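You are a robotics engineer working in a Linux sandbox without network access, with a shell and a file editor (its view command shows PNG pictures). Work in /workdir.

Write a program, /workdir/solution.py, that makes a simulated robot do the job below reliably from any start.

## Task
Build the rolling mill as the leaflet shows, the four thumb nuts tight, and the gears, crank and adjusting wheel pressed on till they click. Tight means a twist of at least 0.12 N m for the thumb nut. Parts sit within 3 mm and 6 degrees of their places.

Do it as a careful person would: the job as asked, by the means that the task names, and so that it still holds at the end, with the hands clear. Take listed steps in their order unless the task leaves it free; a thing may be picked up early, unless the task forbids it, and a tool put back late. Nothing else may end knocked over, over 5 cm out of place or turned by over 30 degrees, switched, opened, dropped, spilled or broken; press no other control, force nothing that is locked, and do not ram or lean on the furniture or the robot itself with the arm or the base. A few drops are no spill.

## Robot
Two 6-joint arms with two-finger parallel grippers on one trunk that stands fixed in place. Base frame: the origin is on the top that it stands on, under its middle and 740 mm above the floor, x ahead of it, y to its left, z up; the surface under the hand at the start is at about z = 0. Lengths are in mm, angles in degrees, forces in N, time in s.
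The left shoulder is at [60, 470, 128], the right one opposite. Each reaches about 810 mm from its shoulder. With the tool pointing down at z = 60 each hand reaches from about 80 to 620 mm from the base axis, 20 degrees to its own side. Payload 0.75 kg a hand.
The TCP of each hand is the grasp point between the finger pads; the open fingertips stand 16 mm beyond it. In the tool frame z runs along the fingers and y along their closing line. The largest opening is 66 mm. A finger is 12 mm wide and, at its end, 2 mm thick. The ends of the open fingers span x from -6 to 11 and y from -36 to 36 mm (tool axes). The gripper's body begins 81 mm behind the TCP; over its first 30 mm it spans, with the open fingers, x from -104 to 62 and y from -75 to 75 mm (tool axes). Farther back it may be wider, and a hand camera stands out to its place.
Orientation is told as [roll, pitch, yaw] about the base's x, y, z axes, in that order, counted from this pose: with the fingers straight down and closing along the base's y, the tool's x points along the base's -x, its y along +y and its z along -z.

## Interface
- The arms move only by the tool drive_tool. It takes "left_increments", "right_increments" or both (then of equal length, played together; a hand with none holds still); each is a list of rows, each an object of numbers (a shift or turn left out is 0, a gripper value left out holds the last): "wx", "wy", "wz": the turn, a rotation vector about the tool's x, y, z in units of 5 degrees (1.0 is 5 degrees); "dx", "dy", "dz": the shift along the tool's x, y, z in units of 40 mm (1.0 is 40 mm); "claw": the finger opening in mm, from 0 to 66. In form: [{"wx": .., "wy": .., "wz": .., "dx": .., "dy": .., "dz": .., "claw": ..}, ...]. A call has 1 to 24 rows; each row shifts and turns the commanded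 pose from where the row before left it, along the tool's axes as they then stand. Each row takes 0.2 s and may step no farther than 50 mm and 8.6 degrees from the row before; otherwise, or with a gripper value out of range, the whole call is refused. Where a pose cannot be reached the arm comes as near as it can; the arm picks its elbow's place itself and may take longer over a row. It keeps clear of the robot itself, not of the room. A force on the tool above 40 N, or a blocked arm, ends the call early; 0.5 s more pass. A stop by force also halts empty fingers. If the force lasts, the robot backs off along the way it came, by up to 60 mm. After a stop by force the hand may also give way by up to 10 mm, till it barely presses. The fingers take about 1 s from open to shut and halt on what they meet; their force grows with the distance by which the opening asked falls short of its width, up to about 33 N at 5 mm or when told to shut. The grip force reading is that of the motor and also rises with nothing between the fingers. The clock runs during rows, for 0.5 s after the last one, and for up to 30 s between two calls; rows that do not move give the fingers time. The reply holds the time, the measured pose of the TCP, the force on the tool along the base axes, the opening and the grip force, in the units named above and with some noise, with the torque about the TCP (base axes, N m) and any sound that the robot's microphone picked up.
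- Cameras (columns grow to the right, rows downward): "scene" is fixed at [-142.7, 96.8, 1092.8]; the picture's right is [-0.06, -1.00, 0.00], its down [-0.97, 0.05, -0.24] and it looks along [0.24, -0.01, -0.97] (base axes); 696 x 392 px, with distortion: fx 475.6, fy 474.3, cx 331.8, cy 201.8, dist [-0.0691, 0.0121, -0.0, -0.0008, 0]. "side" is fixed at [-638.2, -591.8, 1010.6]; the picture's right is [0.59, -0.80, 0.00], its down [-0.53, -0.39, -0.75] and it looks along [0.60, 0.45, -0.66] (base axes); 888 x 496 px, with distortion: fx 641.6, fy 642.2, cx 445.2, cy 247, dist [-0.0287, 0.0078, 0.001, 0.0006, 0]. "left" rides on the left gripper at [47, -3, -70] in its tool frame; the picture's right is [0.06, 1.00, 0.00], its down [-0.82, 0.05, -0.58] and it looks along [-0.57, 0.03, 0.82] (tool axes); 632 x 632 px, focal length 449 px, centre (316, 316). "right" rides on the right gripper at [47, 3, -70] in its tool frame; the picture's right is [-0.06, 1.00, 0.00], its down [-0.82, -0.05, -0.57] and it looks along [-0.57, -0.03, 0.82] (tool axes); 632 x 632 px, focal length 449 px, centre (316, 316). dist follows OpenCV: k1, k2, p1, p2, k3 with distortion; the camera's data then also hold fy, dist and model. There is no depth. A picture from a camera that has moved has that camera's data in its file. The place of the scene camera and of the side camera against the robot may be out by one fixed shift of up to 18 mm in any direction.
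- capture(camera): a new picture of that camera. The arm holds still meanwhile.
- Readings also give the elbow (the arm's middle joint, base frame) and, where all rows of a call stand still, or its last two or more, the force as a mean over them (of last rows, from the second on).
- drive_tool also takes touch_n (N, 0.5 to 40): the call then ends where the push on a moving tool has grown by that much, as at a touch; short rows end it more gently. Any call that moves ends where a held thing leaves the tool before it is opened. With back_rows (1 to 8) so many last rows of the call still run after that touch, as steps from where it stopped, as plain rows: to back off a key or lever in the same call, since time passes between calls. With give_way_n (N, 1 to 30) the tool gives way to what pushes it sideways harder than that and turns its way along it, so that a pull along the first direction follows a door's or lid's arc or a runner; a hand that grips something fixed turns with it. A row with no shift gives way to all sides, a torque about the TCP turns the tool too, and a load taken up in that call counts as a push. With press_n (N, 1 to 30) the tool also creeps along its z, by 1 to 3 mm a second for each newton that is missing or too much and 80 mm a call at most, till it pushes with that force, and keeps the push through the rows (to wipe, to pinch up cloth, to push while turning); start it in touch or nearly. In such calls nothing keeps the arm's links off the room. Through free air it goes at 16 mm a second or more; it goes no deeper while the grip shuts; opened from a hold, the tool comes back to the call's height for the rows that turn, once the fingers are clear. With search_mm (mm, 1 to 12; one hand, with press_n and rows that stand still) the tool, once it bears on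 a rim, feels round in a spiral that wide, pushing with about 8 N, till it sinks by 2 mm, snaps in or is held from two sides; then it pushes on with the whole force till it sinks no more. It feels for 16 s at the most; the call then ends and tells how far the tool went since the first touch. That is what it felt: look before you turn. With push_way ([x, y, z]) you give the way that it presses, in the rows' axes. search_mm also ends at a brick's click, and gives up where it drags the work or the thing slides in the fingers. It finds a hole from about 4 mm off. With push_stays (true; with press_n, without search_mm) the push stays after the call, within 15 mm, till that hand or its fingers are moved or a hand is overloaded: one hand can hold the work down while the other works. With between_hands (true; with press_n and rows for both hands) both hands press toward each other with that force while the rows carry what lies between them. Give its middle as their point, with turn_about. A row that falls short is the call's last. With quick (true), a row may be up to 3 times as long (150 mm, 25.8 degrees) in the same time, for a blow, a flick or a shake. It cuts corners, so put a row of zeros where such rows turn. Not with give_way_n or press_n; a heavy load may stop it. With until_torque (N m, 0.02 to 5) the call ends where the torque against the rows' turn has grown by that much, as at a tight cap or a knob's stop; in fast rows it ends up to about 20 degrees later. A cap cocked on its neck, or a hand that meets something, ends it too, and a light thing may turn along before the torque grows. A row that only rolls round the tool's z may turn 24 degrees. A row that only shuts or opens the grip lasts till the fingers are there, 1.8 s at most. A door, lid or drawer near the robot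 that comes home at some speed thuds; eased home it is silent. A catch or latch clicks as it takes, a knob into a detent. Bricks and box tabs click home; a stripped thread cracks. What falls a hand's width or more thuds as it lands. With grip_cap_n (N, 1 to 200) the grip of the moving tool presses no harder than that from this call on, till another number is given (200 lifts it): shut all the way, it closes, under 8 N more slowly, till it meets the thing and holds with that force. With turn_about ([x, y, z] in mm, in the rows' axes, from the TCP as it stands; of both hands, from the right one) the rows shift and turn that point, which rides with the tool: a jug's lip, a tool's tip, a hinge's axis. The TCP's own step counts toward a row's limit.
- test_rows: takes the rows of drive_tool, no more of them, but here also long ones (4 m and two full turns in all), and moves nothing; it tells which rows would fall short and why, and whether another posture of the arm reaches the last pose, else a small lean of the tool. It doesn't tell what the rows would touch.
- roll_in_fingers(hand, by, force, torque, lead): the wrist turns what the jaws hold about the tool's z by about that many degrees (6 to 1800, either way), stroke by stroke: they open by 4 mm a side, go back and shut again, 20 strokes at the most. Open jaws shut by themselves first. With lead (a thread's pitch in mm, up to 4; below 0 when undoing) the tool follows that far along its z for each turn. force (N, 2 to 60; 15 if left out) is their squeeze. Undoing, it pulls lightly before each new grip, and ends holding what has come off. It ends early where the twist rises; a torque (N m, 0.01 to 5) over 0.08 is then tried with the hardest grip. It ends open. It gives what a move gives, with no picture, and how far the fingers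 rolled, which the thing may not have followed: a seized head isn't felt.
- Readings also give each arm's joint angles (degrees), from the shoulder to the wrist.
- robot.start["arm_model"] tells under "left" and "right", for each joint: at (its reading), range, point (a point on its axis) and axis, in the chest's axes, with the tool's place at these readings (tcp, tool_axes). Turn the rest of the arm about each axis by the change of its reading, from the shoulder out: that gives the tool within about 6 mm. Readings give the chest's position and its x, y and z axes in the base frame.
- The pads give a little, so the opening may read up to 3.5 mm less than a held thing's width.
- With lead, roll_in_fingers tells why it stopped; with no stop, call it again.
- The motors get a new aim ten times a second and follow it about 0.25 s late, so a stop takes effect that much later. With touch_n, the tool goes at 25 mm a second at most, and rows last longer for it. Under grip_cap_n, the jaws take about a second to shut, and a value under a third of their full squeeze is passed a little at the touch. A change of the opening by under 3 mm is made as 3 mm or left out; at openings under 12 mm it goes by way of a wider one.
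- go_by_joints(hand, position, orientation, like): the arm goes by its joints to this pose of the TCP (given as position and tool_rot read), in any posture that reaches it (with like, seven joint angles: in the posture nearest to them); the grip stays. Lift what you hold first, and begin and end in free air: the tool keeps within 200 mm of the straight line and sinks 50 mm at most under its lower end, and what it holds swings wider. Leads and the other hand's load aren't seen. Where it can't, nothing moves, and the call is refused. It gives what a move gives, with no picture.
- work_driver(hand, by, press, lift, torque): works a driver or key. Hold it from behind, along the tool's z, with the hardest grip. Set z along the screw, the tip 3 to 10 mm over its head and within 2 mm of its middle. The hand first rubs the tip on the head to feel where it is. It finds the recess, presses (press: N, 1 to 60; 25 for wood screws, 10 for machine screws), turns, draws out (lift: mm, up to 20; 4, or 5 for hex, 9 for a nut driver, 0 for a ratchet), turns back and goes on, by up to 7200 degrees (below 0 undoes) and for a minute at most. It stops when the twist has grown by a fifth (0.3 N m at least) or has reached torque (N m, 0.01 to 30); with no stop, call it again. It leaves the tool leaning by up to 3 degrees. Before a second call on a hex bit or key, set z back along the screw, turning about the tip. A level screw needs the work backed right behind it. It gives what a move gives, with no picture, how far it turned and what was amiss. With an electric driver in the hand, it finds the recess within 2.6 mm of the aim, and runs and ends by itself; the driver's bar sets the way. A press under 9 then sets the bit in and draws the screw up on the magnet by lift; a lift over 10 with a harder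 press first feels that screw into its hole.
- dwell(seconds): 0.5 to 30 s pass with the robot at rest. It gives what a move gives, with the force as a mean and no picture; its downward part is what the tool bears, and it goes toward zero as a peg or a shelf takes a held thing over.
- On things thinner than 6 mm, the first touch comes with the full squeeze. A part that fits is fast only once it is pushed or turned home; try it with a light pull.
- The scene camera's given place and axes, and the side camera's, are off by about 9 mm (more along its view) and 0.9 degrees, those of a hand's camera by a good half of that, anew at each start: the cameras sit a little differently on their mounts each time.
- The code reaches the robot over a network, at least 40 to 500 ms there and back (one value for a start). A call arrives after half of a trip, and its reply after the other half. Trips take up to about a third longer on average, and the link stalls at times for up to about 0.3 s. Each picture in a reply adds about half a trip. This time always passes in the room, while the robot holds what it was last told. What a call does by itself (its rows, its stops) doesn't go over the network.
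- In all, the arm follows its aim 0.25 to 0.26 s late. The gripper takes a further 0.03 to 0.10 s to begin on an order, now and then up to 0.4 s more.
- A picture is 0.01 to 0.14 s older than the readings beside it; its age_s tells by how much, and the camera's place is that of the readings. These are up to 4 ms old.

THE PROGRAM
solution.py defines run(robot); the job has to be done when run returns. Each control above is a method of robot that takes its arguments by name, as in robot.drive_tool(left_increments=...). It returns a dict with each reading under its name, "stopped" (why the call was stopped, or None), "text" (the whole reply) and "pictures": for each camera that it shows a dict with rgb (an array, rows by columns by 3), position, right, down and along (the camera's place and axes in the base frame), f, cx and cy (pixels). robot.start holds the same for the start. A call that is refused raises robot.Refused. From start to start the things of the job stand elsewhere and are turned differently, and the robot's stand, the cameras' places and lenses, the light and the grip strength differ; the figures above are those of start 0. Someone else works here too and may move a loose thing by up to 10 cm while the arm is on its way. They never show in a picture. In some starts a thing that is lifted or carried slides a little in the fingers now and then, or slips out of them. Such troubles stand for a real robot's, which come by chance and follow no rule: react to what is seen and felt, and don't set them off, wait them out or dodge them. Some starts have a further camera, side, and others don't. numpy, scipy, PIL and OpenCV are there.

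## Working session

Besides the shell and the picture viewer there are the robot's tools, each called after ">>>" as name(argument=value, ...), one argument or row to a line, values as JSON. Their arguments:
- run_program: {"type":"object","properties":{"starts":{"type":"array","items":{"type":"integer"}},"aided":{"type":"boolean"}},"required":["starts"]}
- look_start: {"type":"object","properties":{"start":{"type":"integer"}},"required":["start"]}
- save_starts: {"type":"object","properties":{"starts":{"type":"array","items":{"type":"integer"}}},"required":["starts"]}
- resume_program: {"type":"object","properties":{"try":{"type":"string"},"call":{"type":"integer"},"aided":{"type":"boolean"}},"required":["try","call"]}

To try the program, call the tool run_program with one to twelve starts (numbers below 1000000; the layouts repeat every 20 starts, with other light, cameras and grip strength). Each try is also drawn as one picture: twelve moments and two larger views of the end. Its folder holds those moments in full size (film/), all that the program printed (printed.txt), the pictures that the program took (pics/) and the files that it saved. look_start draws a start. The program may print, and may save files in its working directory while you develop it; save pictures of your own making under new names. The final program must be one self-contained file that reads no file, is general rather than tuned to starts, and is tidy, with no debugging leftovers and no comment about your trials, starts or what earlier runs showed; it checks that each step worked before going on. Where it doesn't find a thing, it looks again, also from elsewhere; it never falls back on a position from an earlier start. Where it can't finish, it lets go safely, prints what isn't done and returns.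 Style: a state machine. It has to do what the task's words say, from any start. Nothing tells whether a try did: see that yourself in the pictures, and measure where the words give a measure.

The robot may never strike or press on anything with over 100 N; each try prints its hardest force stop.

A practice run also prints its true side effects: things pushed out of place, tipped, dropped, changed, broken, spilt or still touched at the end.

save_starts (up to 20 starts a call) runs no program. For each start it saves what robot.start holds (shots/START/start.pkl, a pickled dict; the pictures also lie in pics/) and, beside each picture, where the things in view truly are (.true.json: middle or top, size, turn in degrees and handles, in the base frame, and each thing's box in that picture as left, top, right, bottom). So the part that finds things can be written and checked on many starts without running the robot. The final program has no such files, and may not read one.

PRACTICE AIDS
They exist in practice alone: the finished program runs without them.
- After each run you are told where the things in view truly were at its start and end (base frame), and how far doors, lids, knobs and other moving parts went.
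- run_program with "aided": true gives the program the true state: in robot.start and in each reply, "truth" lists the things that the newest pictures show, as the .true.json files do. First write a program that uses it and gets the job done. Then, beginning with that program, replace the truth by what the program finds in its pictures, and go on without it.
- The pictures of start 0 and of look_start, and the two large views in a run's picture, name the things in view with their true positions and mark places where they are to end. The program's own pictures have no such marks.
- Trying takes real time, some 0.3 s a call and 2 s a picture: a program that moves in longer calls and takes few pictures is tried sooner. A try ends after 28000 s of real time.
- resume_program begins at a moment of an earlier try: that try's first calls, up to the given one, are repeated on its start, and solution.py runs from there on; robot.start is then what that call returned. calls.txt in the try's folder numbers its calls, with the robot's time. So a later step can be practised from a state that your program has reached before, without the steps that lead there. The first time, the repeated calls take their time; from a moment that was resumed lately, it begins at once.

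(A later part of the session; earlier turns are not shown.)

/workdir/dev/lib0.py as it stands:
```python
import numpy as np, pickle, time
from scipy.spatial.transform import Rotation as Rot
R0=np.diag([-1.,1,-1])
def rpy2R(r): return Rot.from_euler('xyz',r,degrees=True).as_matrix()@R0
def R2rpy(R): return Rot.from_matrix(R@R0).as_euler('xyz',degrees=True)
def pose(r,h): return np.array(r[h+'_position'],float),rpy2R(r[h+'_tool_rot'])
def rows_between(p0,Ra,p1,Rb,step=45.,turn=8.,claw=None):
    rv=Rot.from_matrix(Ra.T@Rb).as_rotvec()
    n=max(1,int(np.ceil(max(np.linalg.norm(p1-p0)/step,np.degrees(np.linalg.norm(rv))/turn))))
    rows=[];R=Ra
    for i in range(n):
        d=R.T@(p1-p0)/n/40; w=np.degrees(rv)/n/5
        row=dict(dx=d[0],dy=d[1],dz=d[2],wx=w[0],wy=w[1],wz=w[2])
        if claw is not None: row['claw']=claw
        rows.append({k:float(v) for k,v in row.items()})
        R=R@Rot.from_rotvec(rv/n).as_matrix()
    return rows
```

>>> run_program(
  starts=[0],
  aided=true,
)

```text
start 0: the program ran to its end; ended at 27 s after 34 calls; force stops 0; side effects: none; picture: runs/003_start0/film.png
truly, at the start (base frame, mm): mill frame middle [129.0, 60.0, 73.0], turned -80.0 degrees; bottom bearing middle [68.0, 297.0, 16.0], turned -90.0 degrees; bottom bearing middle [153.0, 297.0, 16.0], turned -90.0 degrees; spacer bearing middle [68.0, 245.0, 23.0], turned -90.0 degrees; spacer bearing middle [153.0, 245.0, 23.0], turned -90.0 degrees; pressure block middle [67.0, 193.0, 17.0], turned -90.0 degrees; pressure block middle [152.0, 193.0, 17.0], turned -90.0 degrees; plain roller middle [210.0, -248.0, 22.0], turned -5.0 degrees; grooved roller middle [276.0, -246.0, 22.0], turned -5.0 degrees; yoke middle [234.0, 244.0,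 22.0], turned -90.0 degrees; thumb nut middle [36.0, -149.0, 13.0], turned -95.0 degrees; thumb nut middle [31.0, -201.0, 13.0], turned -95.0 degrees; thumb nut middle [26.0, -252.0, 13.0], turned -95.0 degrees; thumb nut middle [21.0, -304.0, 13.0], turned -95.0 degrees; gear middle [151.0, -163.0, 13.0], turned -95.0 degrees; gear middle [145.0, -229.0, 13.0], turned -95.0 degrees
truly, at the end (base frame, mm): mill frame middle [129.0, 60.0, 73.0], turned -80.0 degrees; bottom bearing middle [68.0, 297.0, 16.0], turned -90.0 degrees; bottom bearing middle [153.0, 297.0, 16.0], turned -90.0 degrees; spacer bearing middle [68.0, 245.0, 23.0], turned -90.0 degrees; spacer bearing middle [153.0, 245.0, 23.0], turned -90.0 degrees; pressure block middle [67.0, 193.0, 17.0], turned -90.0 degrees; pressure block middle [152.0, 193.0, 17.0], turned -90.0 degrees; plain roller middle [210.0, -248.0, 22.0], turned -5.0 degrees; grooved roller middle [276.0, -246.0, 22.0], turned -5.0 degrees; yoke middle [234.0, 244.0, 22.0], turned -90.0 degrees; thumb nut middle [36.0, -149.0, 13.0], turned -95.0 degrees; thumb nut middle [31.0, -201.0, 13.0], turned -95.0 degrees; thumb nut middle [26.0, -252.0, 13.0], turned -95.0 degrees; thumb nut middle [21.0, -304.0, 13.0], turned -95.0 degrees; gear middle [151.0, -163.0, 13.0], turned -95.0 degrees; gear middle [145.0, -229.0, 13.0], turned -95.0 degrees
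2.9] None [] 2.0
right [ 260. -200.  300.] [0, 0, 0] -> [260.9, -203.1, 298.3] [-0.5, 0.0, 0.2] [53.3, -3.1, 0.0, 80.2, -0.3, 103.4, 52.9] None [] 2.9
taken
dict_keys(['stopped', 'text', 'taken', 'truth', 'pictures'])
right [ 220. -120.  290.] [0, -20, 30] -> [221.6, -118.0, 285.5] [-0.6, -19.5, 29.5] [72.3, -3.7, 0.0, 85.5, -13.6, 84.2, 42.5] None [] 4.6
right [250. -40. 230.] [0, -20, 10] -> [247.8, -43.8, 227.1] [-1.1, -20.1, 11.0] [74.0, 14.8, 0.0, 73.0, -18.5, 84.2, 63.8] None [] 6.0
right [270. -60. 140.] [0, -20, 0] -> [269.2, -56.3, 143.1] [0.0, -20.6, 0.7] [71.4, 16.7, 0.0, 86.4, -20.5, 71.0, 76.4] None [] 7.3
right [290. -60. 200.] [0, -20, 0] -> [289.9, -58.8, 198.4] [-0.6, -20.5, 0.2] [68.8, 16.7, 0.0, 75.7, -19.5, 81.0, 70.7] None [] 8.5
right [ 240. -200.  260.] [0, 0, 0] -> [241.9, -196.0, 256.7] [-0.4, -0.4, -0.1] [56.8, -5.6, 0.0, 91.0, -0.5, 94.7, 56.8] None [] 10.1
right [ 200. -240.  120.] [0, 10, 0] -> [202.1, -239.4, 123.2] [0.2, 9.1, 0.3] [52.9, -9.2, 0.0, 121.4, 7.7, 73.4, 50.1] None [] 11.5
right [ 100. -240.  120.] [0, 10, 0] -> [103.8, -238.2, 119.5] [-0.4, 9.4, 0.1] [71.8, -17.1, 0.0, 129.8, 9.4, 70.9, 68.3] None [] 12.8
right [ 260. -300.  260.] [0, 0, 0] -> [257.6, -301.3, 257.8] [-0.1, 0.3, -0.2] [40.4, -18.4, 0.0, 103.4, 0.2, 95.2, 40.5] None [] 14.6
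left [230. 300. 260.] [0, 0, 0] -> [233.1, 299.2, 262.8] [0.5, -0.4, 0.0] [45.1, -21.5, 0.0, 105.1, -0.6, 96.6, 45.0] None [] 16.4
left [250. 200. 230.] [0, -20, 0] -> [248.9, 203.1, 228.9] [0.6, -20.1, -0.5] [65.8, -12.2, 0.0, 105.5, -18.7, 79.2, 67.7] None [] 17.7
left [290. 200. 200.] [0, -20, 0] -> [290.7, 199.9, 203.9] [0.2, -20.7, 0.1] [59.4, -7.8, 0.0, 106.0, -18.7, 72.2, 63.8] None [] 18.9
left [270. 200. 130.] [0, -20, 0] -> [268.9, 201.2, 135.0] [0.2, -20.5, 0.1] [62.7, -6.5, 0.0, 118.2, -21.0, 60.6, 72.0] None [] 20.0
left [270. 200. 220.] [0, -20, 0] -> [267.6, 204.1, 212.9] [1.8, -19.9, -0.1] [62.8, -9.8, 0.0, 106.2, -19.0, 76.6, 66.3] None [] 21.2
left [290.  80. 220.] [0, -20, 0] -> [289.6, 85.9, 216.9] [1.3, -20.0, -0.5] [67.4, 11.9, 0.0, 79.0, -19.0, 82.6, 68.5] None [] 22.4
left [270.  80. 200.] [0, -10, 0] -> [269.1, 80.6, 202.5] [0.3, -11.3, -0.2] [66.4, 13.0, 0.0, 78.6, -10.5, 84.1, 66.9] None [] 23.6
left [200. 240. 220.] [0, 10, 0] -> [201.4, 238.1, 219.4] [0.8, 9.0, 0.1] [53.6, -12.7, 0.0, 106.0, 6.8, 92.7, 53.6] None [] 25.2
left [140. 240. 120.] [0, 10, 0] -> [144.5, 239.4, 122.8] [0.6, 8.9, -0.2] [63.6, -14.6, 0.0, 126.8, 8.1, 72.6, 60.6] None [] 26.6
```

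```bash
cd /workdir/runs/003_start0; ls . pics; head -c 4500 printed.txt; head -20 calls.txt
```

```text
.:
calls.txt
film
film.png
pics
printed.txt
solution.py

pics:
000_left.json
000_left.png
000_right.json
000_right.png
000_scene.json
000_scene.png
000_side.json
000_side.png
004_right.json
004_right.png
006_right.json
006_right.png
009_right.json
009_right.png
011_right.json
011_right.png
013_right.json
013_right.png
017_right.json
017_right.png
019_right.json
019_right.png
024_left.json
024_left.png
026_left.json
026_left.png
028_left.json
028_left.png
031_left.json
031_left.png
034_left.json
034_left.png
036_left.json
036_left.png
038_left.json
038_left.png
right [ 260. -200.  300.] [0, 0, 0] -> [260.4, -203.3, 297.7] [-0.5, 0.0, 0.3] [53.2, -3.2, 0.0, 80.4, -0.3, 103.3, 52.8] None [] 1.2
t: 1.2
left_position: [395.5, 471.2, 262.7]
left_tool_rot: [0.0, 1.1, 0.0]
left_wrist_force: [0.3, -0.9, -0.2]
left_wrist_torque: [0.02, -0.03, 0.0]
left_grip_width: 65.9
left_gripper_force: 0.0
left_joint angles: [-0.2, -3.5, 0.0, 87.5, 0.0, 97.2, -0.2]
left_elbow: [101.0, 469.9, 430.9]
right_position: [260.4, -203.3, 297.7]
right_tool_rot: [-0.5, 0.0, 0.3]
right_wrist_force: [-3.2, -3.6, -3.3]
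right_wrist_torque: [0.08, -0.02, 0.08]
right_grip_width: 65.9
right_gripper_force: 0.0
right_joint angles: [53.2, -3.2, 0.0, 80.4, -0.3, 103.3, 52.8]
right_elbow: [85.0, -436.0, 430.9]
right joints allow a turn about the tool's z of: [120.0, -220.0]
chest position: [0.1, -0.1, 127.9]
chest axes: [[1.0, 0.0, 0.0], [0.0, 1.0, 0.0], [0.0, 0.0, 1.0]]
dict_keys(['stopped', 'text', 't', 'left_position', 'left_tool_rot', 'left_wrist_force', 'left_wrist_torque', 'left_grip_width', 'left_gripper_force', 'left_joint angles', 'left_elbow', 'right_position', 'right_tool_rot', 'right_wrist_force', 'right_wrist_torque', 'right_grip_width', 'right_gripper_force', 'right_joint angles', 'right_elbow', "right joints allow a turn about the tool's z of", 'chest position', 'chest axes', 'truth', 'pictures'])
[{'name': 'mill frame', 'centre': [129.0, 60.0, 73.0], 'size': [124.0, 110.0, 145.0], 'yaw': -80.0, 'tilt': 0, 'foot_top_z': [0.0, 145.0]}, {'name': 'bottom bearing', 'centre': [68.0, 297.0, 16.0], 'size': [18.0, 60.0, 20.0], 'yaw': -90.0, 'tilt': 0, 'foot_top_z': [6.0, 26.0]}, {'name': 'bottom bearing', 'centre': [153.0, 297.0, 16.0], 'size': [18.0, 60.0, 20.0], 'yaw': -90.0, 'tilt': 0, 'foot_top_z': [6.0, 26.0]}, {'name': 'spacer bearing', 'centre': [68.0, 245.0, 23.0], 'size': [18.0, 60.0, 33.0], 'yaw': -90.0, 'tilt': 0, 'foot_top_z': [6.0, 39.0]}, {'name': 'spacer bearing', 'centre': [153.0, 245.0, 23.0], 'size': [18.0, 60.0, 33.0], 'yaw': -90.0, 'tilt': 0, 'foot_top_z': [6.0, 39.0]}, {'name': 'pressure block', 'centre': [67.0, 193.0, 17.0], 'size': [18.0, 60.0, 21.0], 'yaw': -90.0, 'tilt': 0, 'foot_top_z': [6.0, 27.0]}, {'name': 'pressure block', 'centre': [152.0, 193.0, 17.0], 'size': [18.0, 60.0, 21.0], 'yaw': -90.0, 'tilt': 0, 'foot_top_z': [6.0, 27.0]}, {'name': 'plain roller',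 'centre': [210.0, -248.0, 22.0], 'size': [32.0, 32.0, 134.0], 'yaw': -5.0, 'tilt': 90, 'foot_top_z': [5.0, 39.0]}, {'name': 'grooved roller', 'centre': [276.0, -246.0, 22.0], 'size': [32.0, 32.0, 117.0], 'yaw': -5.0, 'tilt': 90, 'foot_top_z': [5.0, 39.0]}, {'name': 'yoke', 'centre': [234.0, 244.0, 22.0], 'size': [98.0, 60.0, 32.0], 'yaw': -90.0, 'tilt': 0, 'foot_top_z': [6.0, 38.0]}, {'name': 'thumb nut', 'centre': [36.0, -149.0, 13.0], 'size': [21.0, 21.0, 14.0], 'yaw': -95.0, 'tilt': 0, 'foot_top_z': [6.0, 20.0]}, {'name': 'thumb nut', 'centre': [31.0, -201.0, 13.0], 'size': [21.0, 21.0, 14.0], 'yaw': -95.0, 'tilt': 0, 'foot_top_z': [6.0, 20.0]}, {'name': 'thumb nut', 'centre': [26.0, -252.0, 13.0], 'size': [21.0, 21.0, 14.0], 'yaw': -95.0, 'tilt': 0, 'foot_top_z': [6.0, 20.0]}, {'name': 'thumb nut', 'centre': [21.0, -304.0, 13.0], 'size': [21.0, 21.0, 14.0], 'yaw': -95.0, 'tilt': 0, 'foot_top_z': [6.0, 20.0]}, {'name': 'gear', 'centre': [151.0, -163.0, 13.0], 'size': [32.0, 32.0, 14.0], 'yaw': -95.0, 'tilt': 0, 'foot_top_z': [6.0, 20.0]}, {'name': 'gear', 'centre': [145.0, -229.0, 13.0], 'size': [32.0, 32.0, 14.0], 'yaw': -95.0, 'tilt': 0, 'foot_top_z': [6.0, 20.0]}]
right [ 260. -200.  300.] [0, 0, 0] -> [260.7, -203.0, 298.2] [-0.5, 0.0, 0.2] [53.2, -3.1, 0.0, 80.2, -0.3, 103.4, 52.9] None [] 2.0
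right [ 260. -200.  300.] [0, 0, 0] -> [260.9, -203.1, 298.3] [-0.5, 0.0, 0.2] [53.3, -3.1, 0.0, 80.2, -0.3, 103.4, 52.9] None [] 2.9
taken
dict_keys(['stopped', 'text', 'taken', 'truth', 'pictures'])
right [ 220. -120.  290.] [0, -20, 30] -> [221.6, -118.0, 285.5] [-0.6, -19.5, 29.5] [72.3, -3.7, 0.0, 85.5, -13.6, 84.2, 42.5] None [] 4.6
right [250. -40. 230.] [0, -20, 10] -> [247.8, -43.8, 227.1] [-1.1, -20.1, 11.0] [74.0, 14.8, 0.0, 73.0, -18.5, 84.2, 63.8] None [] 6.0
right [270. -60. 140.] [0, -20, 0] -> [269.2, -56.3, 143.1] [0.0, -20.6, 0.7] [71.4, 16.7, 0.0, 86.4, -20.5, 71.0, 76.4] None [] 7.3
right [290. -60. 200.] [0, -20, 0] -> [289.9, -58.8, 198.4] [-0.6, -20.5, 0.2] [68.8, 16.7, 0.0, 75.7, -19.5, 81.0, 70.7] None [] 8.5
right [ 240. -200.  260.] [0, 0, 0] -> [241.9, -196.0, 256.7] [-0.4, -0.4, -0.1] [56.8, -5.6, 0.0,1 1.2 s drive_tool
2 2.0 s drive_tool
3 2.9 s drive_tool
4 3.0 s capture
5 4.6 s drive_tool
6 4.7 s capture
7 6.0 s drive_tool
8 6.1 s capture
9 7.3 s drive_tool
10 7.4 s capture
11 8.5 s drive_tool
12 8.6 s capture
13 10.1 s drive_tool
14 11.5 s drive_tool
15 11.6 s capture
16 12.8 s drive_tool
17 13.0 s capture
18 14.6 s drive_tool
19 16.4 s drive_tool
20 17.7 s drive_tool
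```

View /workdir/runs/003_start0/pics/009_right.png

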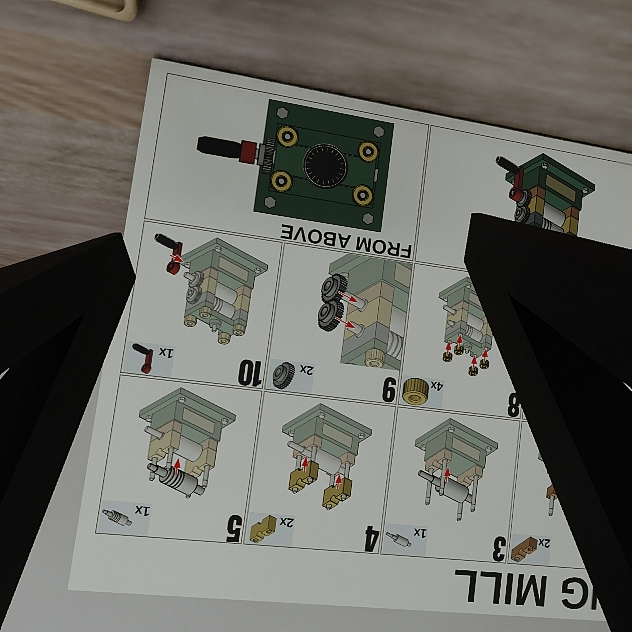

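```bash
cd /workdir; cat > dev/mont.py <<'EOF'
import sys,cv2,numpy as np,glob,os
# mont.py out cols scale files...
out,cols,sc=sys.argv[1],int(sys.argv[2]),float(sys.argv[3])
ims=[]
for f in sys.argv[4:]:
    im=cv2.imread(f)
    im=cv2.resize(im,None,fx=sc,fy=sc,interpolation=cv2.INTER_AREA if sc<1 else cv2.INTER_CUBIC)
    if os.environ.get('ROT'): im=im[::-1,::-1].copy()
    cv2.putText(im,os.path.basename(f)[:-4],(3,12),0,0.45,(0,255,255),1)
    ims.append(im)
H=max(i.shape[0] for i in ims);W=max(i.shape[1] for i in ims)
ims=[cv2.copyMakeBorder(i,0,H-i.shape[0],0,W-i.shape[1],0) for i in ims]
while len(ims)%cols: ims.append(ims[0]*0)
cv2.imwrite(out,np.vstack([np.hstack(ims[i:i+cols]) for i in range(0,len(ims),cols)]))
EOF
cd runs/003_start0/pics; ROT=1 python3 ../../../dev/mont.py /workdir/pics/a.png 2 1 011_right.png 013_right.png 026_left.png 031_left.png
```

```text
(no output)
```

View /workdir/pics/a.png

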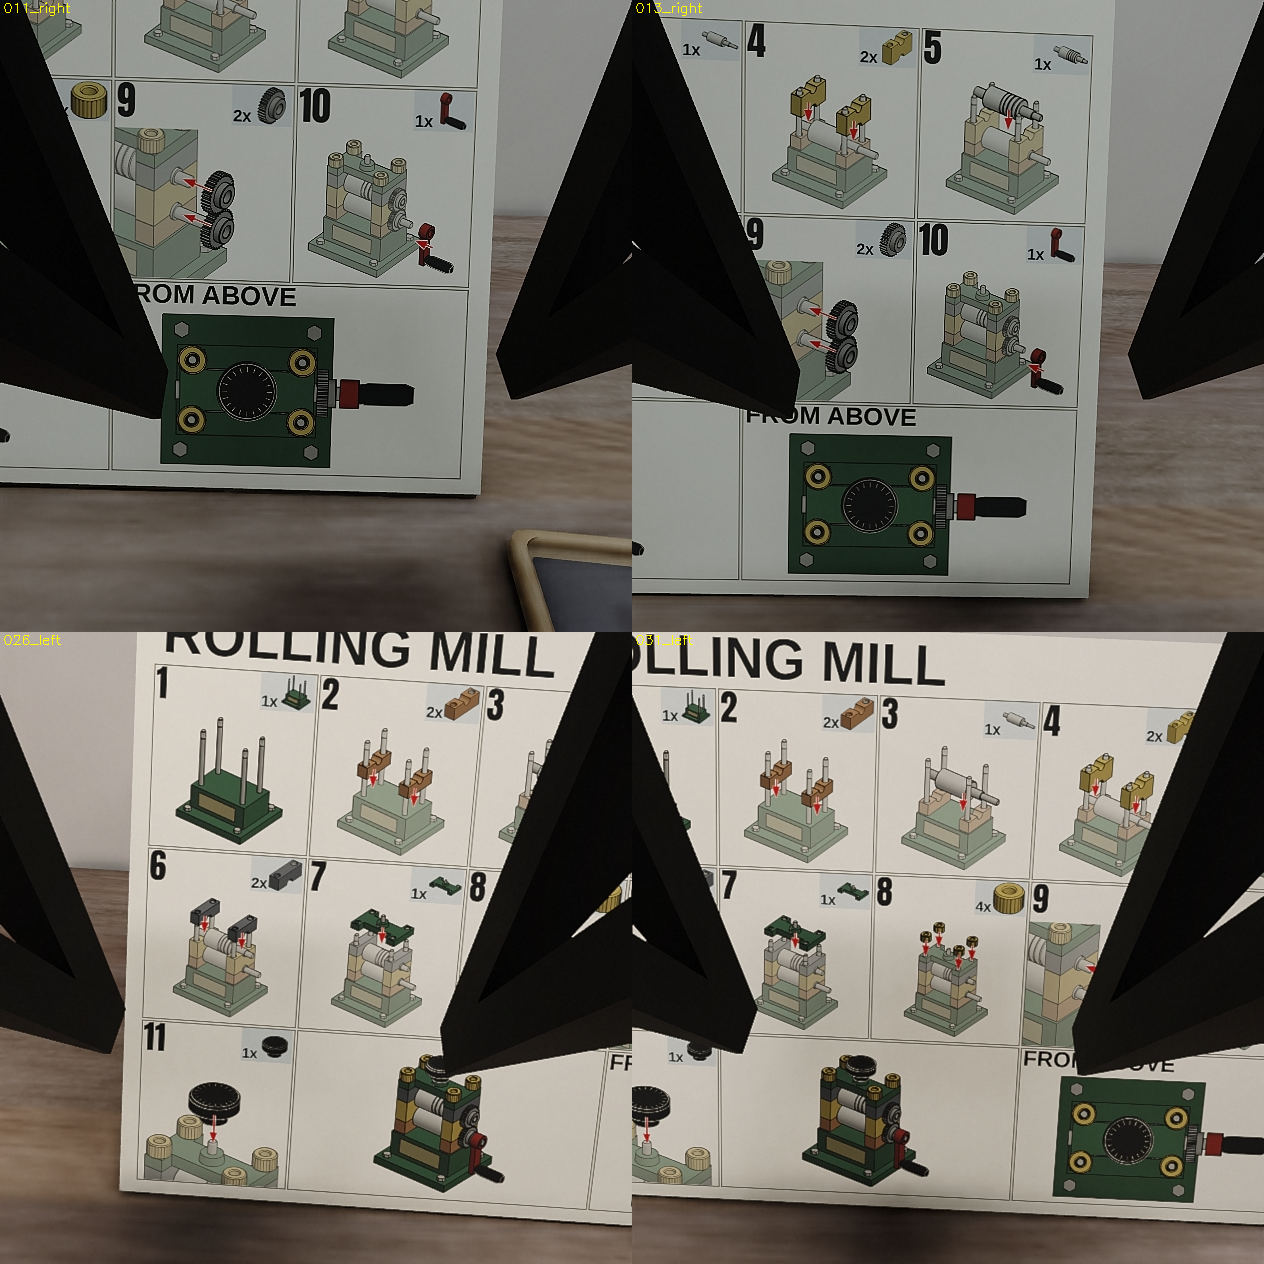

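```bash
cd /workdir/runs/003_start0/pics; ROT=1 python3 ../../../dev/mont.py /workdir/pics/a.png 2 1 017_right.png 019_right.png 036_left.png 038_left.png
```

```text
(no output)
```

View /workdir/pics/a.png

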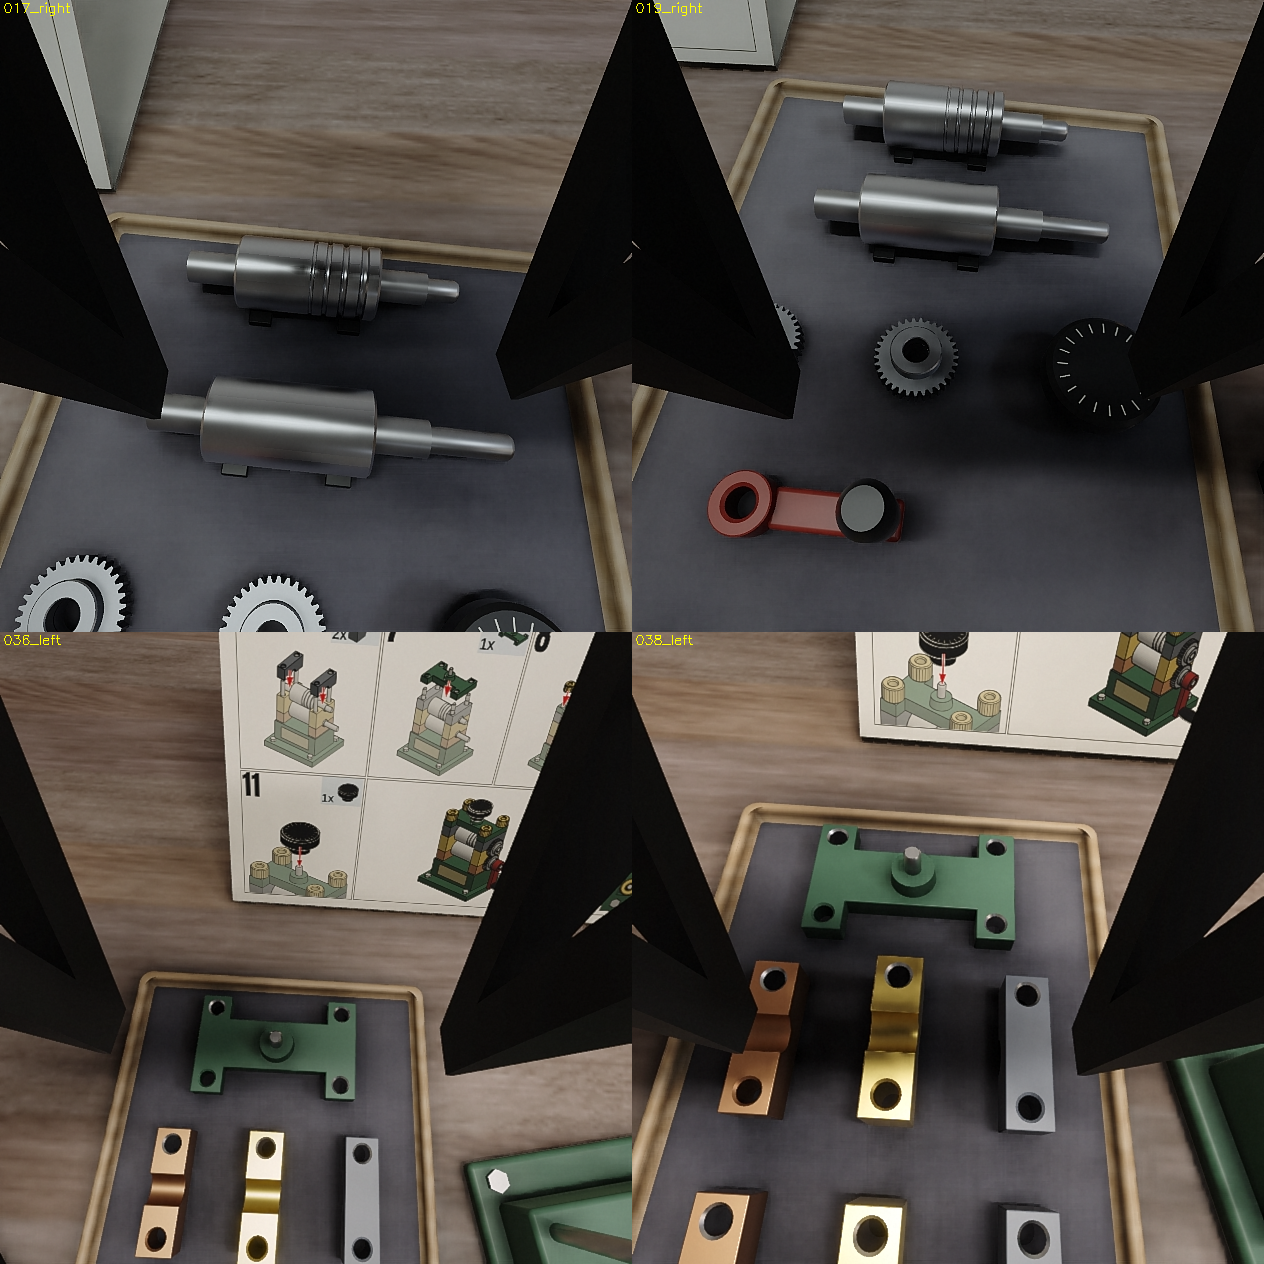

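```bash
cd /workdir; cat > dev/lib1.py <<'EOF'
class Dev:
    def __init__(s,robot):
        s.robot=robot; s.r=robot.start; s.cmd={h:pose(robot.start,h) for h in('left','right')}; s.log=[]; s.shots=[]
    def drive(s,h,rows,**k):
        r=s.robot.drive_tool(**{h+'_increments':rows},**k); s.r=r
        s.log.append((h,rows,k,{a:b for a,b in r.items() if a not in('pictures','truth')}))
        return r
    def mv(s,h,p,R,claw=None,quiet=False,step=45.,**k):
        p=np.array(p,float); R=np.array(R,float)
        if R.shape==(3,): R=rpy2R(R)
        rows=rows_between(*s.cmd[h],p,R,claw=claw,step=step)
        for i in range(0,len(rows),24): r=s.drive(h,rows[i:i+24],**k)
        s.cmd[h]=(p,R)
        if not quiet: print(h,np.round(p,1),np.round(R2rpy(R),1),'->',r[h+'_position'],r[h+'_tool_rot'],r[h+'_wrist_force'],r['stopped'], r['t'])
        return r
    def cap(s,c,tag=''):
        r=s.robot.capture(camera=c); p=r['pictures'][c]
        s.shots.append(dict(cam=c,tag=tag,pic=p,read={a:b for a,b in s.r.items() if a not in('pictures','truth')},truth=r.get('truth'),cmd=s.cmd.get(c)))
        return p
    def save(s): pickle.dump(dict(shots=s.shots,log=s.log,start={a:b for a,b in s.robot.start.items()}),open('data.pkl','wb'))
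def view(target,dist,rpy,v=190):
    R=rpy2R(rpy); al=np.array([-.574,0,.819]); dn=np.array([-.819,0,-.574])
    ray=al+dn*(v-316)/449; ray/=np.linalg.norm(ray)
    return np.array(target)-R@(np.array([47,0,-70])+ray*dist),R
EOF
cat dev/lib0.py dev/lib1.py > solution.py; cat >> solution.py <<'EOF'
def run(robot):
    d=Dev(robot)
    F=np.array([173,8,60.])
    for h,sg in(('right',-1),('left',1)):
        d.mv(h,[250,sg*280,280],[0,0,0])
        for w in(66,50,34,18,8,66):
            d.mv(h,[250,sg*280,280],[0,0,0],claw=w,quiet=True); d.drive(h,[{}]*3); d.cap(h,'claw%d'%w)
        for dist,pitch,yaw in[(260,0,0),(240,10,30),(240,-10,60),(240,10,90),(240,-15,90),(240,0,120),(240,15,150),(240,10,-30),(300,20,0),(280,0,45)]:
            p,R=view(F,dist,[0,pitch,-sg*yaw]); p[2]=max(p[2],185)
            d.mv(h,p,R); d.cap(h,'frame')
        d.mv(h,[200,sg*200,250],[0,0,0])
        if h=='right':
            p,R=view(F,230,[0,-50,90],v=230); d.mv(h,p+[0,0,80],R); d.mv(h,p,R); d.cap(h,'frame'); d.mv(h,p+[0,0,80],R)
            d.mv(h,[200,sg*200,250],[0,0,0])
            T=[[245,-230,20],[147,-220,15],[90,-240,15],[33,-240,15]]
        else: T=[[257,254,20],[177,240,20],[94,224,20]]
        for t in T:
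            for dist,pitch,yaw in[(230,15,0),(170,0,30),(170,10,90),(170,-15,90)]:
                p,R=view(t,dist,[0,pitch,-sg*yaw]); p[2]=max(p[2],85)
                tr=robot.test_rows(**{h+'_increments':rows_between(*d.cmd[h],p,R,step=400,turn=170)})
                if t is T[0] and dist==230: print(tr)
                d.mv(h,p,R); d.cap(h,'tray')
        d.mv(h,[280,sg*380,280],[0,0,0])
    d.mv('left',[230,130,200],[0,0,0])
    d.mv('right',[230,-190,250],[0,-55,90]); d.cap('right','hand')
    d.mv('left',[230,130,200],[0,0,-90]); d.cap('right','hand')
    d.mv('left',[230,130,200],[0,0,90],claw=18); d.cap('right','hand')
    d.cap('scene'); d.cap('side')
    d.save()
EOF
```

```text
(no output)
```

>>> run_program(
  starts=[8],
  aided=true,
)

```text
start 8: the program ran to its end; ended at 157 s after 180 calls; force stops 0; side effects: none; picture: runs/004_start8/film.png
truly, at the start (base frame, mm): mill frame middle [173.0, 8.0, 73.0], turned -94.0 degrees; bottom bearing middle [84.0, 275.0, 16.0], turned -80.0 degrees; bottom bearing middle [168.0, 291.0, 16.0], turned -80.0 degrees; spacer bearing middle [94.0, 224.0, 23.0], turned -80.0 degrees; spacer bearing middle [177.0, 240.0, 23.0], turned -80.0 degrees; pressure block middle [103.0, 173.0, 17.0], turned -80.0 degrees; pressure block middle [187.0, 189.0, 17.0], turned -80.0 degrees; plain roller middle [216.0, -234.0, 22.0], turned 3.0 degrees; grooved roller middle [280.0, -222.0, 22.0], turned 3.0 degrees; yoke middle [257.0, 254.0, 22.0], turned -80.0 degrees; thumb nut middle [29.0, -160.0, 13.0], turned -87.0 degrees; thumb nut middle [31.0, -212.0, 13.0], turned -87.0 degrees; thumb nut middle [34.0, -264.0, 13.0], turned -87.0 degrees; thumb nut middle [37.0, -316.0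, 13.0], turned -87.0 degrees; gear middle [145.0, -158.0, 13.0], turned -87.0 degrees; gear middle [148.0, -224.0, 13.0], turned -87.0 degrees
truly, at the end (base frame, mm): mill frame middle [173.0, 8.0, 73.0], turned -94.0 degrees; bottom bearing middle [84.0, 275.0, 16.0], turned -80.0 degrees; bottom bearing middle [168.0, 291.0, 16.0], turned -80.0 degrees; spacer bearing middle [94.0, 224.0, 23.0], turned -80.0 degrees; spacer bearing middle [177.0, 240.0, 23.0], turned -80.0 degrees; pressure block middle [103.0, 173.0, 17.0], turned -80.0 degrees; pressure block middle [187.0, 189.0, 17.0], turned -80.0 degrees; plain roller middle [216.0, -234.0, 22.0], turned 3.0 degrees; grooved roller middle [280.0, -222.0, 22.0], turned 3.0 degrees; yoke middle [257.0, 254.0, 22.0], turned -80.0 degrees; thumb nut middle [29.0, -160.0, 13.0], turned -87.0 degrees; thumb nut middle [31.0, -212.0, 13.0], turned -87.0 degrees; thumb nut middle [34.0, -264.0, 13.0], turned -87.0 degrees; thumb nut middle [37.0, -316.0, 13.0], turned -87.0 degrees; gear middle [145.0, -158.0, 13.0], turned -87.0 degrees; gear middle [148.0, -224.0, 13.0], turned -87.0 degrees
tilt': 0, 'foot_top_z': [6.0, 20.0]}, {'name': 'thumb nut', 'centre': [34.0, -264.0, 13.0], 'size': [21.0, 21.0, 14.0], 'yaw': -87.0, 'tilt': 0, 'foot_top_z': [6.0, 20.0]}, {'name': 'thumb nut', 'centre': [37.0, -316.0, 13.0], 'size': [21.0, 21.0, 14.0], 'yaw': -87.0, 'tilt': 0, 'foot_top_z': [6.0, 20.0]}, {'name': 'gear', 'centre': [145.0, -158.0, 13.0], 'size': [32.0, 32.0, 14.0], 'yaw': -87.0, 'tilt': 0, 'foot_top_z': [6.0, 20.0]}, {'name': 'gear', 'centre': [148.0, -224.0, 13.0], 'size': [32.0, 32.0, 14.0], 'yaw': -87.0, 'tilt': 0, 'foot_top_z': [6.0, 20.0]}], 'pictures': {}}
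left [266.8 254.  169.6] [ 0. 15.  0.] -> [41.3, -43.4, 212.7] [-5.6, 16.3, 129.8] [1.2, 4.8, 2.2] None 117.4
left [248.9 258.7 110.4] [  0.   0. -30.] -> [51.3, -56.6, 153.7] [-5.3, -0.9, 101.9] [0.0, 8.5, -2.6] None 119.5
left [257.  247.5 110.6] [  0.  10. -90.] -> [50.6, -57.1, 142.3] [-4.7, -1.5, 92.8] [-1.1, -11.3, 1.2] None 121.2
left [257.  286.4 104.9] [  0. -15. -90.] -> [49.0, -64.1, 150.7] [-4.7, -6.5, 93.8] [-0.4, 10.7, -2.3] None 122.6
left [186.8 240.  169.6] [ 0. 15.  0.] -> [115.1, -5.8, 202.7] [8.0, 19.0, -174.8] [0.4, -5.7, 0.3] None 126.0
left [168.9 244.7 110.4] [  0.   0. -30.] -> [135.4, -15.8, 155.8] [5.2, 8.2, 153.4] [-0.8, 4.8, -1.4] None 128.0
left [177.  233.5 110.6] [  0.  10. -90.] -> [129.6, -7.8, 146.0] [-3.2, 17.2, 99.7] [1.5, -6.3, 0.1] None 130.6
left [177.  272.4 104.9] [  0. -15. -90.] -> [129.3, -20.2, 152.4] [-3.3, 8.5, 100.4] [-0.6, 6.8, -1.8] None 132.0
left [103.8 224.  169.6] [ 0. 15.  0.] -> [186.2, 60.4, 193.4] [24.3, 16.9, -163.6] [1.6, -4.7, 1.0] None 135.4
left [ 85.9 228.7 110.4] [  0.   0. -30.] -> [206.9, 40.2, 147.4] [19.4, 14.5, 162.4] [-3.4, 7.5, 1.9] None 137.4
left [ 94.  217.5 110.6] [  0.  10. -90.] -> [206.5, 46.9, 132.6] [3.7, 30.0, 116.3] [1.9, -0.4, -0.9] None 139.8
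left [ 94.  256.4 104.9] [  0. -15. -90.] -> [215.6, 45.5, 133.6] [3.0, 19.9, 117.4] [-2.7, 21.3, -5.4] None 141.2
left [280. 380. 280.] [0. 0. 0.] -> [38.2, -30.4, 363.8] [37.5, -1.9, -157.5] [2.1, 6.1, -4.4] None 144.6
left [230. 130. 200.] [0. 0. 0.] -> [19.7, 121.6, 147.9] [37.4, -1.8, -156.7] [-0.5, -3.8, -0.1] None 146.5
right [ 230. -190.  250.] [  0. -55.  90.] -> [271.8, 48.7, 156.3] [-12.1, -2.6, -122.2] [0.0, -0.5, 0.7] None 147.3
left [230. 130. 200.] [  0.   0. -90.] -> [19.4, 121.5, 147.9] [2.9, 37.8, 115.5] [-1.1, -2.0, 0.2] None 150.6
left [230. 130. 200.] [ 0.  0. 90.] -> [19.5, 122.5, 147.3] [-2.2, -37.7, -65.6] [0.2, -3.0, 0.1] None 156.1
```

```bash
ls /workdir/runs
```

```text
002_start3
003_start0
004_start8
```

```bash
cd /workdir/runs/004_start8; cut -c1-200 printed.txt | head -50; python3 -c "
import pickle
D=pickle.load(open('data.pkl','rb'))
seen=0
for i,(h,rows,k,r) in enumerate(D['log']):
    L=[l for l in r['text'].split('\n') if not l.startswith(('left_','right_','t:','chest')) and 'allow a turn' not in l]
    if L and seen<8: print(i,h,r['t'],L,r[h+'_joint angles']); seen+=1
"
```

```text
right [ 250. -280.  280.] [0. 0. 0.] -> [251.7, -282.4, 284.5] [0.2, -0.5, 0.3] [-0.1, 0.3, 2.6] None 1.3
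right [133.9   8.  235.3] [0. 0. 0.] -> [135.5, 3.4, 232.0] [-0.9, -0.6, 0.4] [-1.1, -6.6, -3.8] None 19.0
right [168.8   5.6 219.7] [ 0. 10. 30.] -> [167.5, 5.7, 216.3] [-1.2, 9.9, 29.7] [-1.1, -6.3, -1.9] None 21.0
right [143.4 -43.3 208.4] [  0. -10.  60.] -> [146.7, -42.1, 200.9] [-1.0, -8.9, 59.3] [0.8, 5.9, 1.3] None 22.8
right [173.    3.1 219.7] [-0. 10. 90.] -> [169.9, 3.1, 215.2] [-0.5, 10.7, 90.0] [-2.0, -9.0, -3.3] None 24.7
right [173.  -63.9 202.7] [  0. -15.  90.] -> [171.2, -63.3, 197.1] [-0.6, -13.8, 90.0] [1.0, 5.5, 1.2] None 26.4
right [189.3 -20.2 216.4] [  0.   0. 120.] -> [192.3, -23.3, 211.6] [0.2, 0.9, 119.3] [-1.8, -6.5, -2.0] None 28.2
right [165.1  12.5 219.5] [  0.  15. 150.] -> [166.8, 11.7, 215.3] [0.2, 15.7, 149.6] [-1.5, -9.5, -3.7] None 30.1
right [168.8  10.4 219.7] [  0.  10. -30.] -> [164.7, 14.7, 209.3] [3.4, 10.7, -105.1] [1.3, 8.5, 1.7] None 33.8
right [196.6   8.  278.1] [ 0. 20.  0.] -> [164.5, 14.0, 209.3] [3.4, 10.8, -105.1] [1.4, 8.5, 2.8] None 34.8
right [140.6 -24.4 254.2] [ 0.  0. 45.] -> [164.8, 13.8, 209.6] [3.5, 10.8, -104.9] [1.1, 7.7, 1.8] None 35.9
right [ 200. -200.  250.] [0. 0. 0.] -> [64.7, 98.8, 211.3] [-2.3, 11.1, -137.6] [-0.4, -2.9, -1.1] None 37.8
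right [ 173.  -129.5  193.7] [  0. -50.  90.] -> [64.6, 97.3, 212.3] [-1.9, 10.8, -136.6] [-0.2, -2.6, -0.2] None 38.6
right [ 173.  -129.5  113.7] [  0. -50.  90.] -> [64.5, 98.1, 209.4] [-1.8, 10.6, -136.4] [0.0, -3.4, 0.3] None 39.5
right [ 173.  -129.5  193.7] [  0. -50.  90.] -> [47.5, 78.7, 220.4] [-1.6, 10.6, -136.1] [-1.0, 11.3, 3.4] None 40.7
right [ 200. -200.  250.] [0. 0. 0.] -> [47.5, 78.5, 219.4] [-1.5, 10.6, -136.1] [0.4, 12.0, 4.0] None 41.5
{'stopped': None, 'text': "right hand would fall short: row 1 (row 1: the arm would meet the robot's body; short by 102.0 mm and 15.0 degrees; no clear posture reaches the last pose from here)", 'righ
right [ 254.8 -230.   169.6] [ 0. 15.  0.] -> [47.5, 78.4, 219.5] [-1.5, 10.6, -136.1] [0.3, 11.1, 3.7] None 42.5
right [ 236.9 -234.7  110.4] [ 0.  0. 30.] -> [47.2, 87.3, 189.4] [-2.6, 2.2, -115.3] [-1.1, -3.8, 0.3] None 44.3
right [ 245.  -223.5  110.6] [-0. 10. 90.] -> [46.4, 84.6, 177.2] [-2.8, 5.2, -94.3] [0.0, 11.5, 2.9] None 46.1
right [ 245.  -262.4  104.9] [  0. -15.  90.] -> [45.7, 87.2, 181.7] [-2.8, 2.0, -93.6] [-0.4, -3.0, -1.4] None 47.4
right [ 156.8 -220.   164.6] [ 0. 15.  0.] -> [131.4, 24.8, 218.8] [-17.4, 11.3, 172.6] [0.4, 6.5, 0.9] None 50.8
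right [ 138.9 -224.7  105.4] [ 0.  0. 30.] -> [148.7, 41.7, 169.0] [-16.8, 5.9, -155.3] [-1.0, -6.0, -2.0] None 52.8
right [ 147.  -213.5  105.6] [-0. 10. 90.] -> [145.9, 37.8, 160.6] [-8.6, 23.5, -110.9] [1.0, 4.5, 0.0] None 55.2
right [ 147.  -252.4   99.9] [  0. -15.  90.] -> [151.9, 74.8, 171.3] [-7.6, -0.4, -105.8] [-1.5, -7.5, -2.1] None 57.0
right [  99.8 -240.   164.6] [ 0. 15.  0.] -> [201.5, 33.4, 214.3] [-13.5, 7.0, 160.1] [2.2, 5.8, 1.5] None 60.4
right [  81.9 -244.7  105.4] [ 0.  0. 30.] -> [212.8, 47.1, 170.7] [-16.7, 1.0, -167.6] [-0.1, 0.7, 2.3] None 62.4
right [  90.  -233.5  105.6] [-0. 10. 90.] -> [206.6, 40.4, 156.9] [-10.7, 21.0, -118.6] [1.8, 3.9, 0.3] None 65.0
right [  90.  -272.4   99.9] [  0. -15.  90.] -> [214.6, 71.6, 166.0] [-9.8, 0.5, -113.6] [0.2, 0.4, 0.0] None 67.0
right [  42.8 -240.   164.6] [ 0. 15.  0.] -> [252.6, 4.0, 204.1] [-14.6, 4.6, 152.4] [3.1, 6.1, 1.5] None 70.4
right [  24.9 -244.7  105.4] [ 0.  0. 30.] -> [261.6, 18.5, 155.5] [-18.4, -1.0, -175.4] [-1.4, -1.9, 0.3] None 72.4
right [  33.  -233.5  105.6] [-0. 10. 90.] -> [255.5, 13.4, 144.9] [-13.2, 21.4, -127.5] [2.9, 5.8, 0.9] None 75.0
right [  33.  -272.4   99.9] [  0. -15.  90.] -> [271.1, 48.9, 153.6] [-12.1, -2.4, -120.9] [-2.1, -3.8, 0.0] None 76.9
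right [ 280. -380.  280.] [0. 0. 0.] -> [271.3, 50.3, 151.0] [-12.2, -2.6, -121.8] [2.6, 3.4, -0.5] None 78.0
left [250. 280. 280.] [0. 0. 0.] -> [251.4, 280.4, 278.4] [0.6, -0.1, -0.3] [1.8, -0.7, 1.6] None 79.8
left [133.9   8.  235.3] [0. 0. 0.] -> [143.5, 31.0, 231.5] [1.2, -0.7, -0.4] [-1.5, 6.2, -2.2] None 97.4
left [168.8  10.4 219.7] [  0.  10. -30.] -> [143.6, 30.6, 231.7] [1.1, -0.7, -0.3] [-0.4, 6.1, -2.8] None 98.5
left [143.4  59.3 208.4] [  0. -10. -60.] -> [99.7, 57.7, 207.7] [7.2, -18.3, -31.4] [-1.1, -6.3, 1.0] None 100.3
left [173.   12.9 219.7] [  0.  10. -90.] -> [144.1, 35.8, 232.7] [10.1, 5.2, -58.7] [-0.9, 7.3, -3.4] None 102.3
left [173.   79.9 202.7] [  0. -15. -90.] -> [116.0, 90.8, 207.1] [10.7, -18.4, -63.3] [0.1, -4.3, -0.2] None 103.9
left [189.3  36.2 216.4] [   0.    0. -120.] -> [146.0, 65.8, 229.3] [10.8, 0.9, -89.9] [-0.9, 4.5, -1.5] None 105.8
left [165.1   3.5 219.5] [   0.   15. -150.] -> [143.9, 24.2, 232.3] [9.4, 20.9, -116.7] [-0.2, 7.6, -2.7] None 107.7
left [168.8   5.6 219.7] [ 0. 10. 30.] -> [142.6, 23.2, 226.7] [-13.0, 10.4, 97.7] [0.6, -6.1, 1.1] None 112.4
left [196.6   8.  278.1] [ 0. 20.  0.] -> [142.5, 23.7, 226.5] [-13.0, 10.6, 97.5] [0.4, -6.8, 1.8] None 113.4
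left [140.6  40.4 254.2] [  0.   0. -45.] -> [142.6, 23.8, 226.4] [-13.0, 10.6, 97.5] [1.2, -5.5, 0.9] None 114.5
left [200. 200. 250.] [0. 0. 0.] -> [41.5, -43.1, 212.4] [-5.7, 16.1, 129.8] [1.8, 12.1, -2.4] None 116.4
{'stopped': None, 'text': "left hand would fall short: row 1 (row 1: the arm would meet the robot's body; short by 116.0 mm and 15.0 degrees; no clear posture reaches the last pose from here)", 'left 
left [266.8 254.  169.6] [ 0. 15.  0.] -> [41.3, -43.4, 212.7] [-5.6, 16.3, 129.8] [1.2, 4.8, 2.2] None 117.4
left [248.9 258.7 110.4] [  0.   0. -30.] -> [51.3, -56.6, 153.7] [-5.3, -0.9, 101.9] [0.0, 8.5, -2.6] None 119.5
left [257.  247.5 110.6] [  0.  10. -90.] -> [50.6, -57.1, 142.3] [-4.7, -1.5, 92.8] [-1.1, -11.3, 1.2] None 121.2
20 right 33.8 ['right hand out of reach, approached as far as the arm can: row 14 (row 14: joint 6 at its end (1 is at the shoulder); short by 1.0 mm and 5.0 degrees)'] [79.5, 20.3, 0.0, 66.6, -4.3, 82.7, -175.0]
21 right 34.8 ['right hand out of reach, approached as far as the arm can: row 1 (row 1: joint 6 at its end (1 is at the shoulder); short by 16.0 mm and 8.0 degrees)'] [79.5, 20.1, 0.0, 66.8, -4.3, 82.6, -175.0]
22 right 35.9 ['right hand out of reach, approached as far as the arm can: row 1 (row 1: joint 6 at its end (1 is at the shoulder); short by 9.0 mm and 7.0 degrees)'] [79.5, 20.1, 0.0, 66.9, -4.4, 82.5, -175.1]
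23 right 37.8 ['right hand out of reach, approached as far as the arm can: row 5 (row 5: the arm is stretched; short by 22.0 mm and 5.0 degrees)'] [92.0, 48.6, 0.0, 16.7, -7.2, 105.5, -133.2]
24 right 38.6 ['right hand out of reach, approached as far as the arm can: row 1 (row 1: the arm is stretched; short by 6.0 mm and 6.0 degrees)'] [92.0, 49.7, 0.0, 14.2, -7.1, 107.3, -134.3]
25 right 39.5 ['right hand out of reach, approached as far as the arm can: row 1 (row 1: the arm is stretched; short by 37.0 mm and 0.0 degrees)'] [91.9, 50.5, 0.0, 13.2, -7.1, 107.6, -134.6]
26 right 40.7 ["right hand out of reach, approached as far as the arm can: row 1 (row 1: the arm would meet the robot's body; short by 5.0 mm and 0.0 degrees)"] [93.9, 39.1, 0.0, 32.8, -7.2, 99.9, -131.9]
27 right 41.5 ["right hand out of reach, approached as far as the arm can: row 1 (row 1: the arm would meet the robot's body; short by 7.0 mm and 8.0 degrees)"] [93.9, 39.0, 0.0, 33.1, -7.3, 99.8, -131.9]
```

```bash
cd /workdir/runs/004_start8/pics; ls *.png | tr '\n' ' ' | cut -c1-600; F=$(ls *_right.png | sed -n '2,13p'); ROT=1 python3 ../../../dev/mont.py /workdir/pics/a.png 4 0.55 $F
```

```text
000_left.png 000_right.png 000_scene.png 000_side.png 004_right.png 008_right.png 011_right.png 015_right.png 018_right.png 022_right.png 024_right.png 026_right.png 029_right.png 031_right.png 033_right.png 036_right.png 038_right.png 041_right.png 043_right.png 045_right.png 050_right.png 055_right.png 058_right.png 062_right.png 065_right.png 069_right.png 072_right.png 075_right.png 079_right.png 082_right.png 086_right.png 089_right.png 092_right.png 096_right.png 099_right.png 102_right.png 106_right.png 112_left.png 115_left.png 119_left.png 122_left.png 126_left.png 129_left.png 132_le
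```

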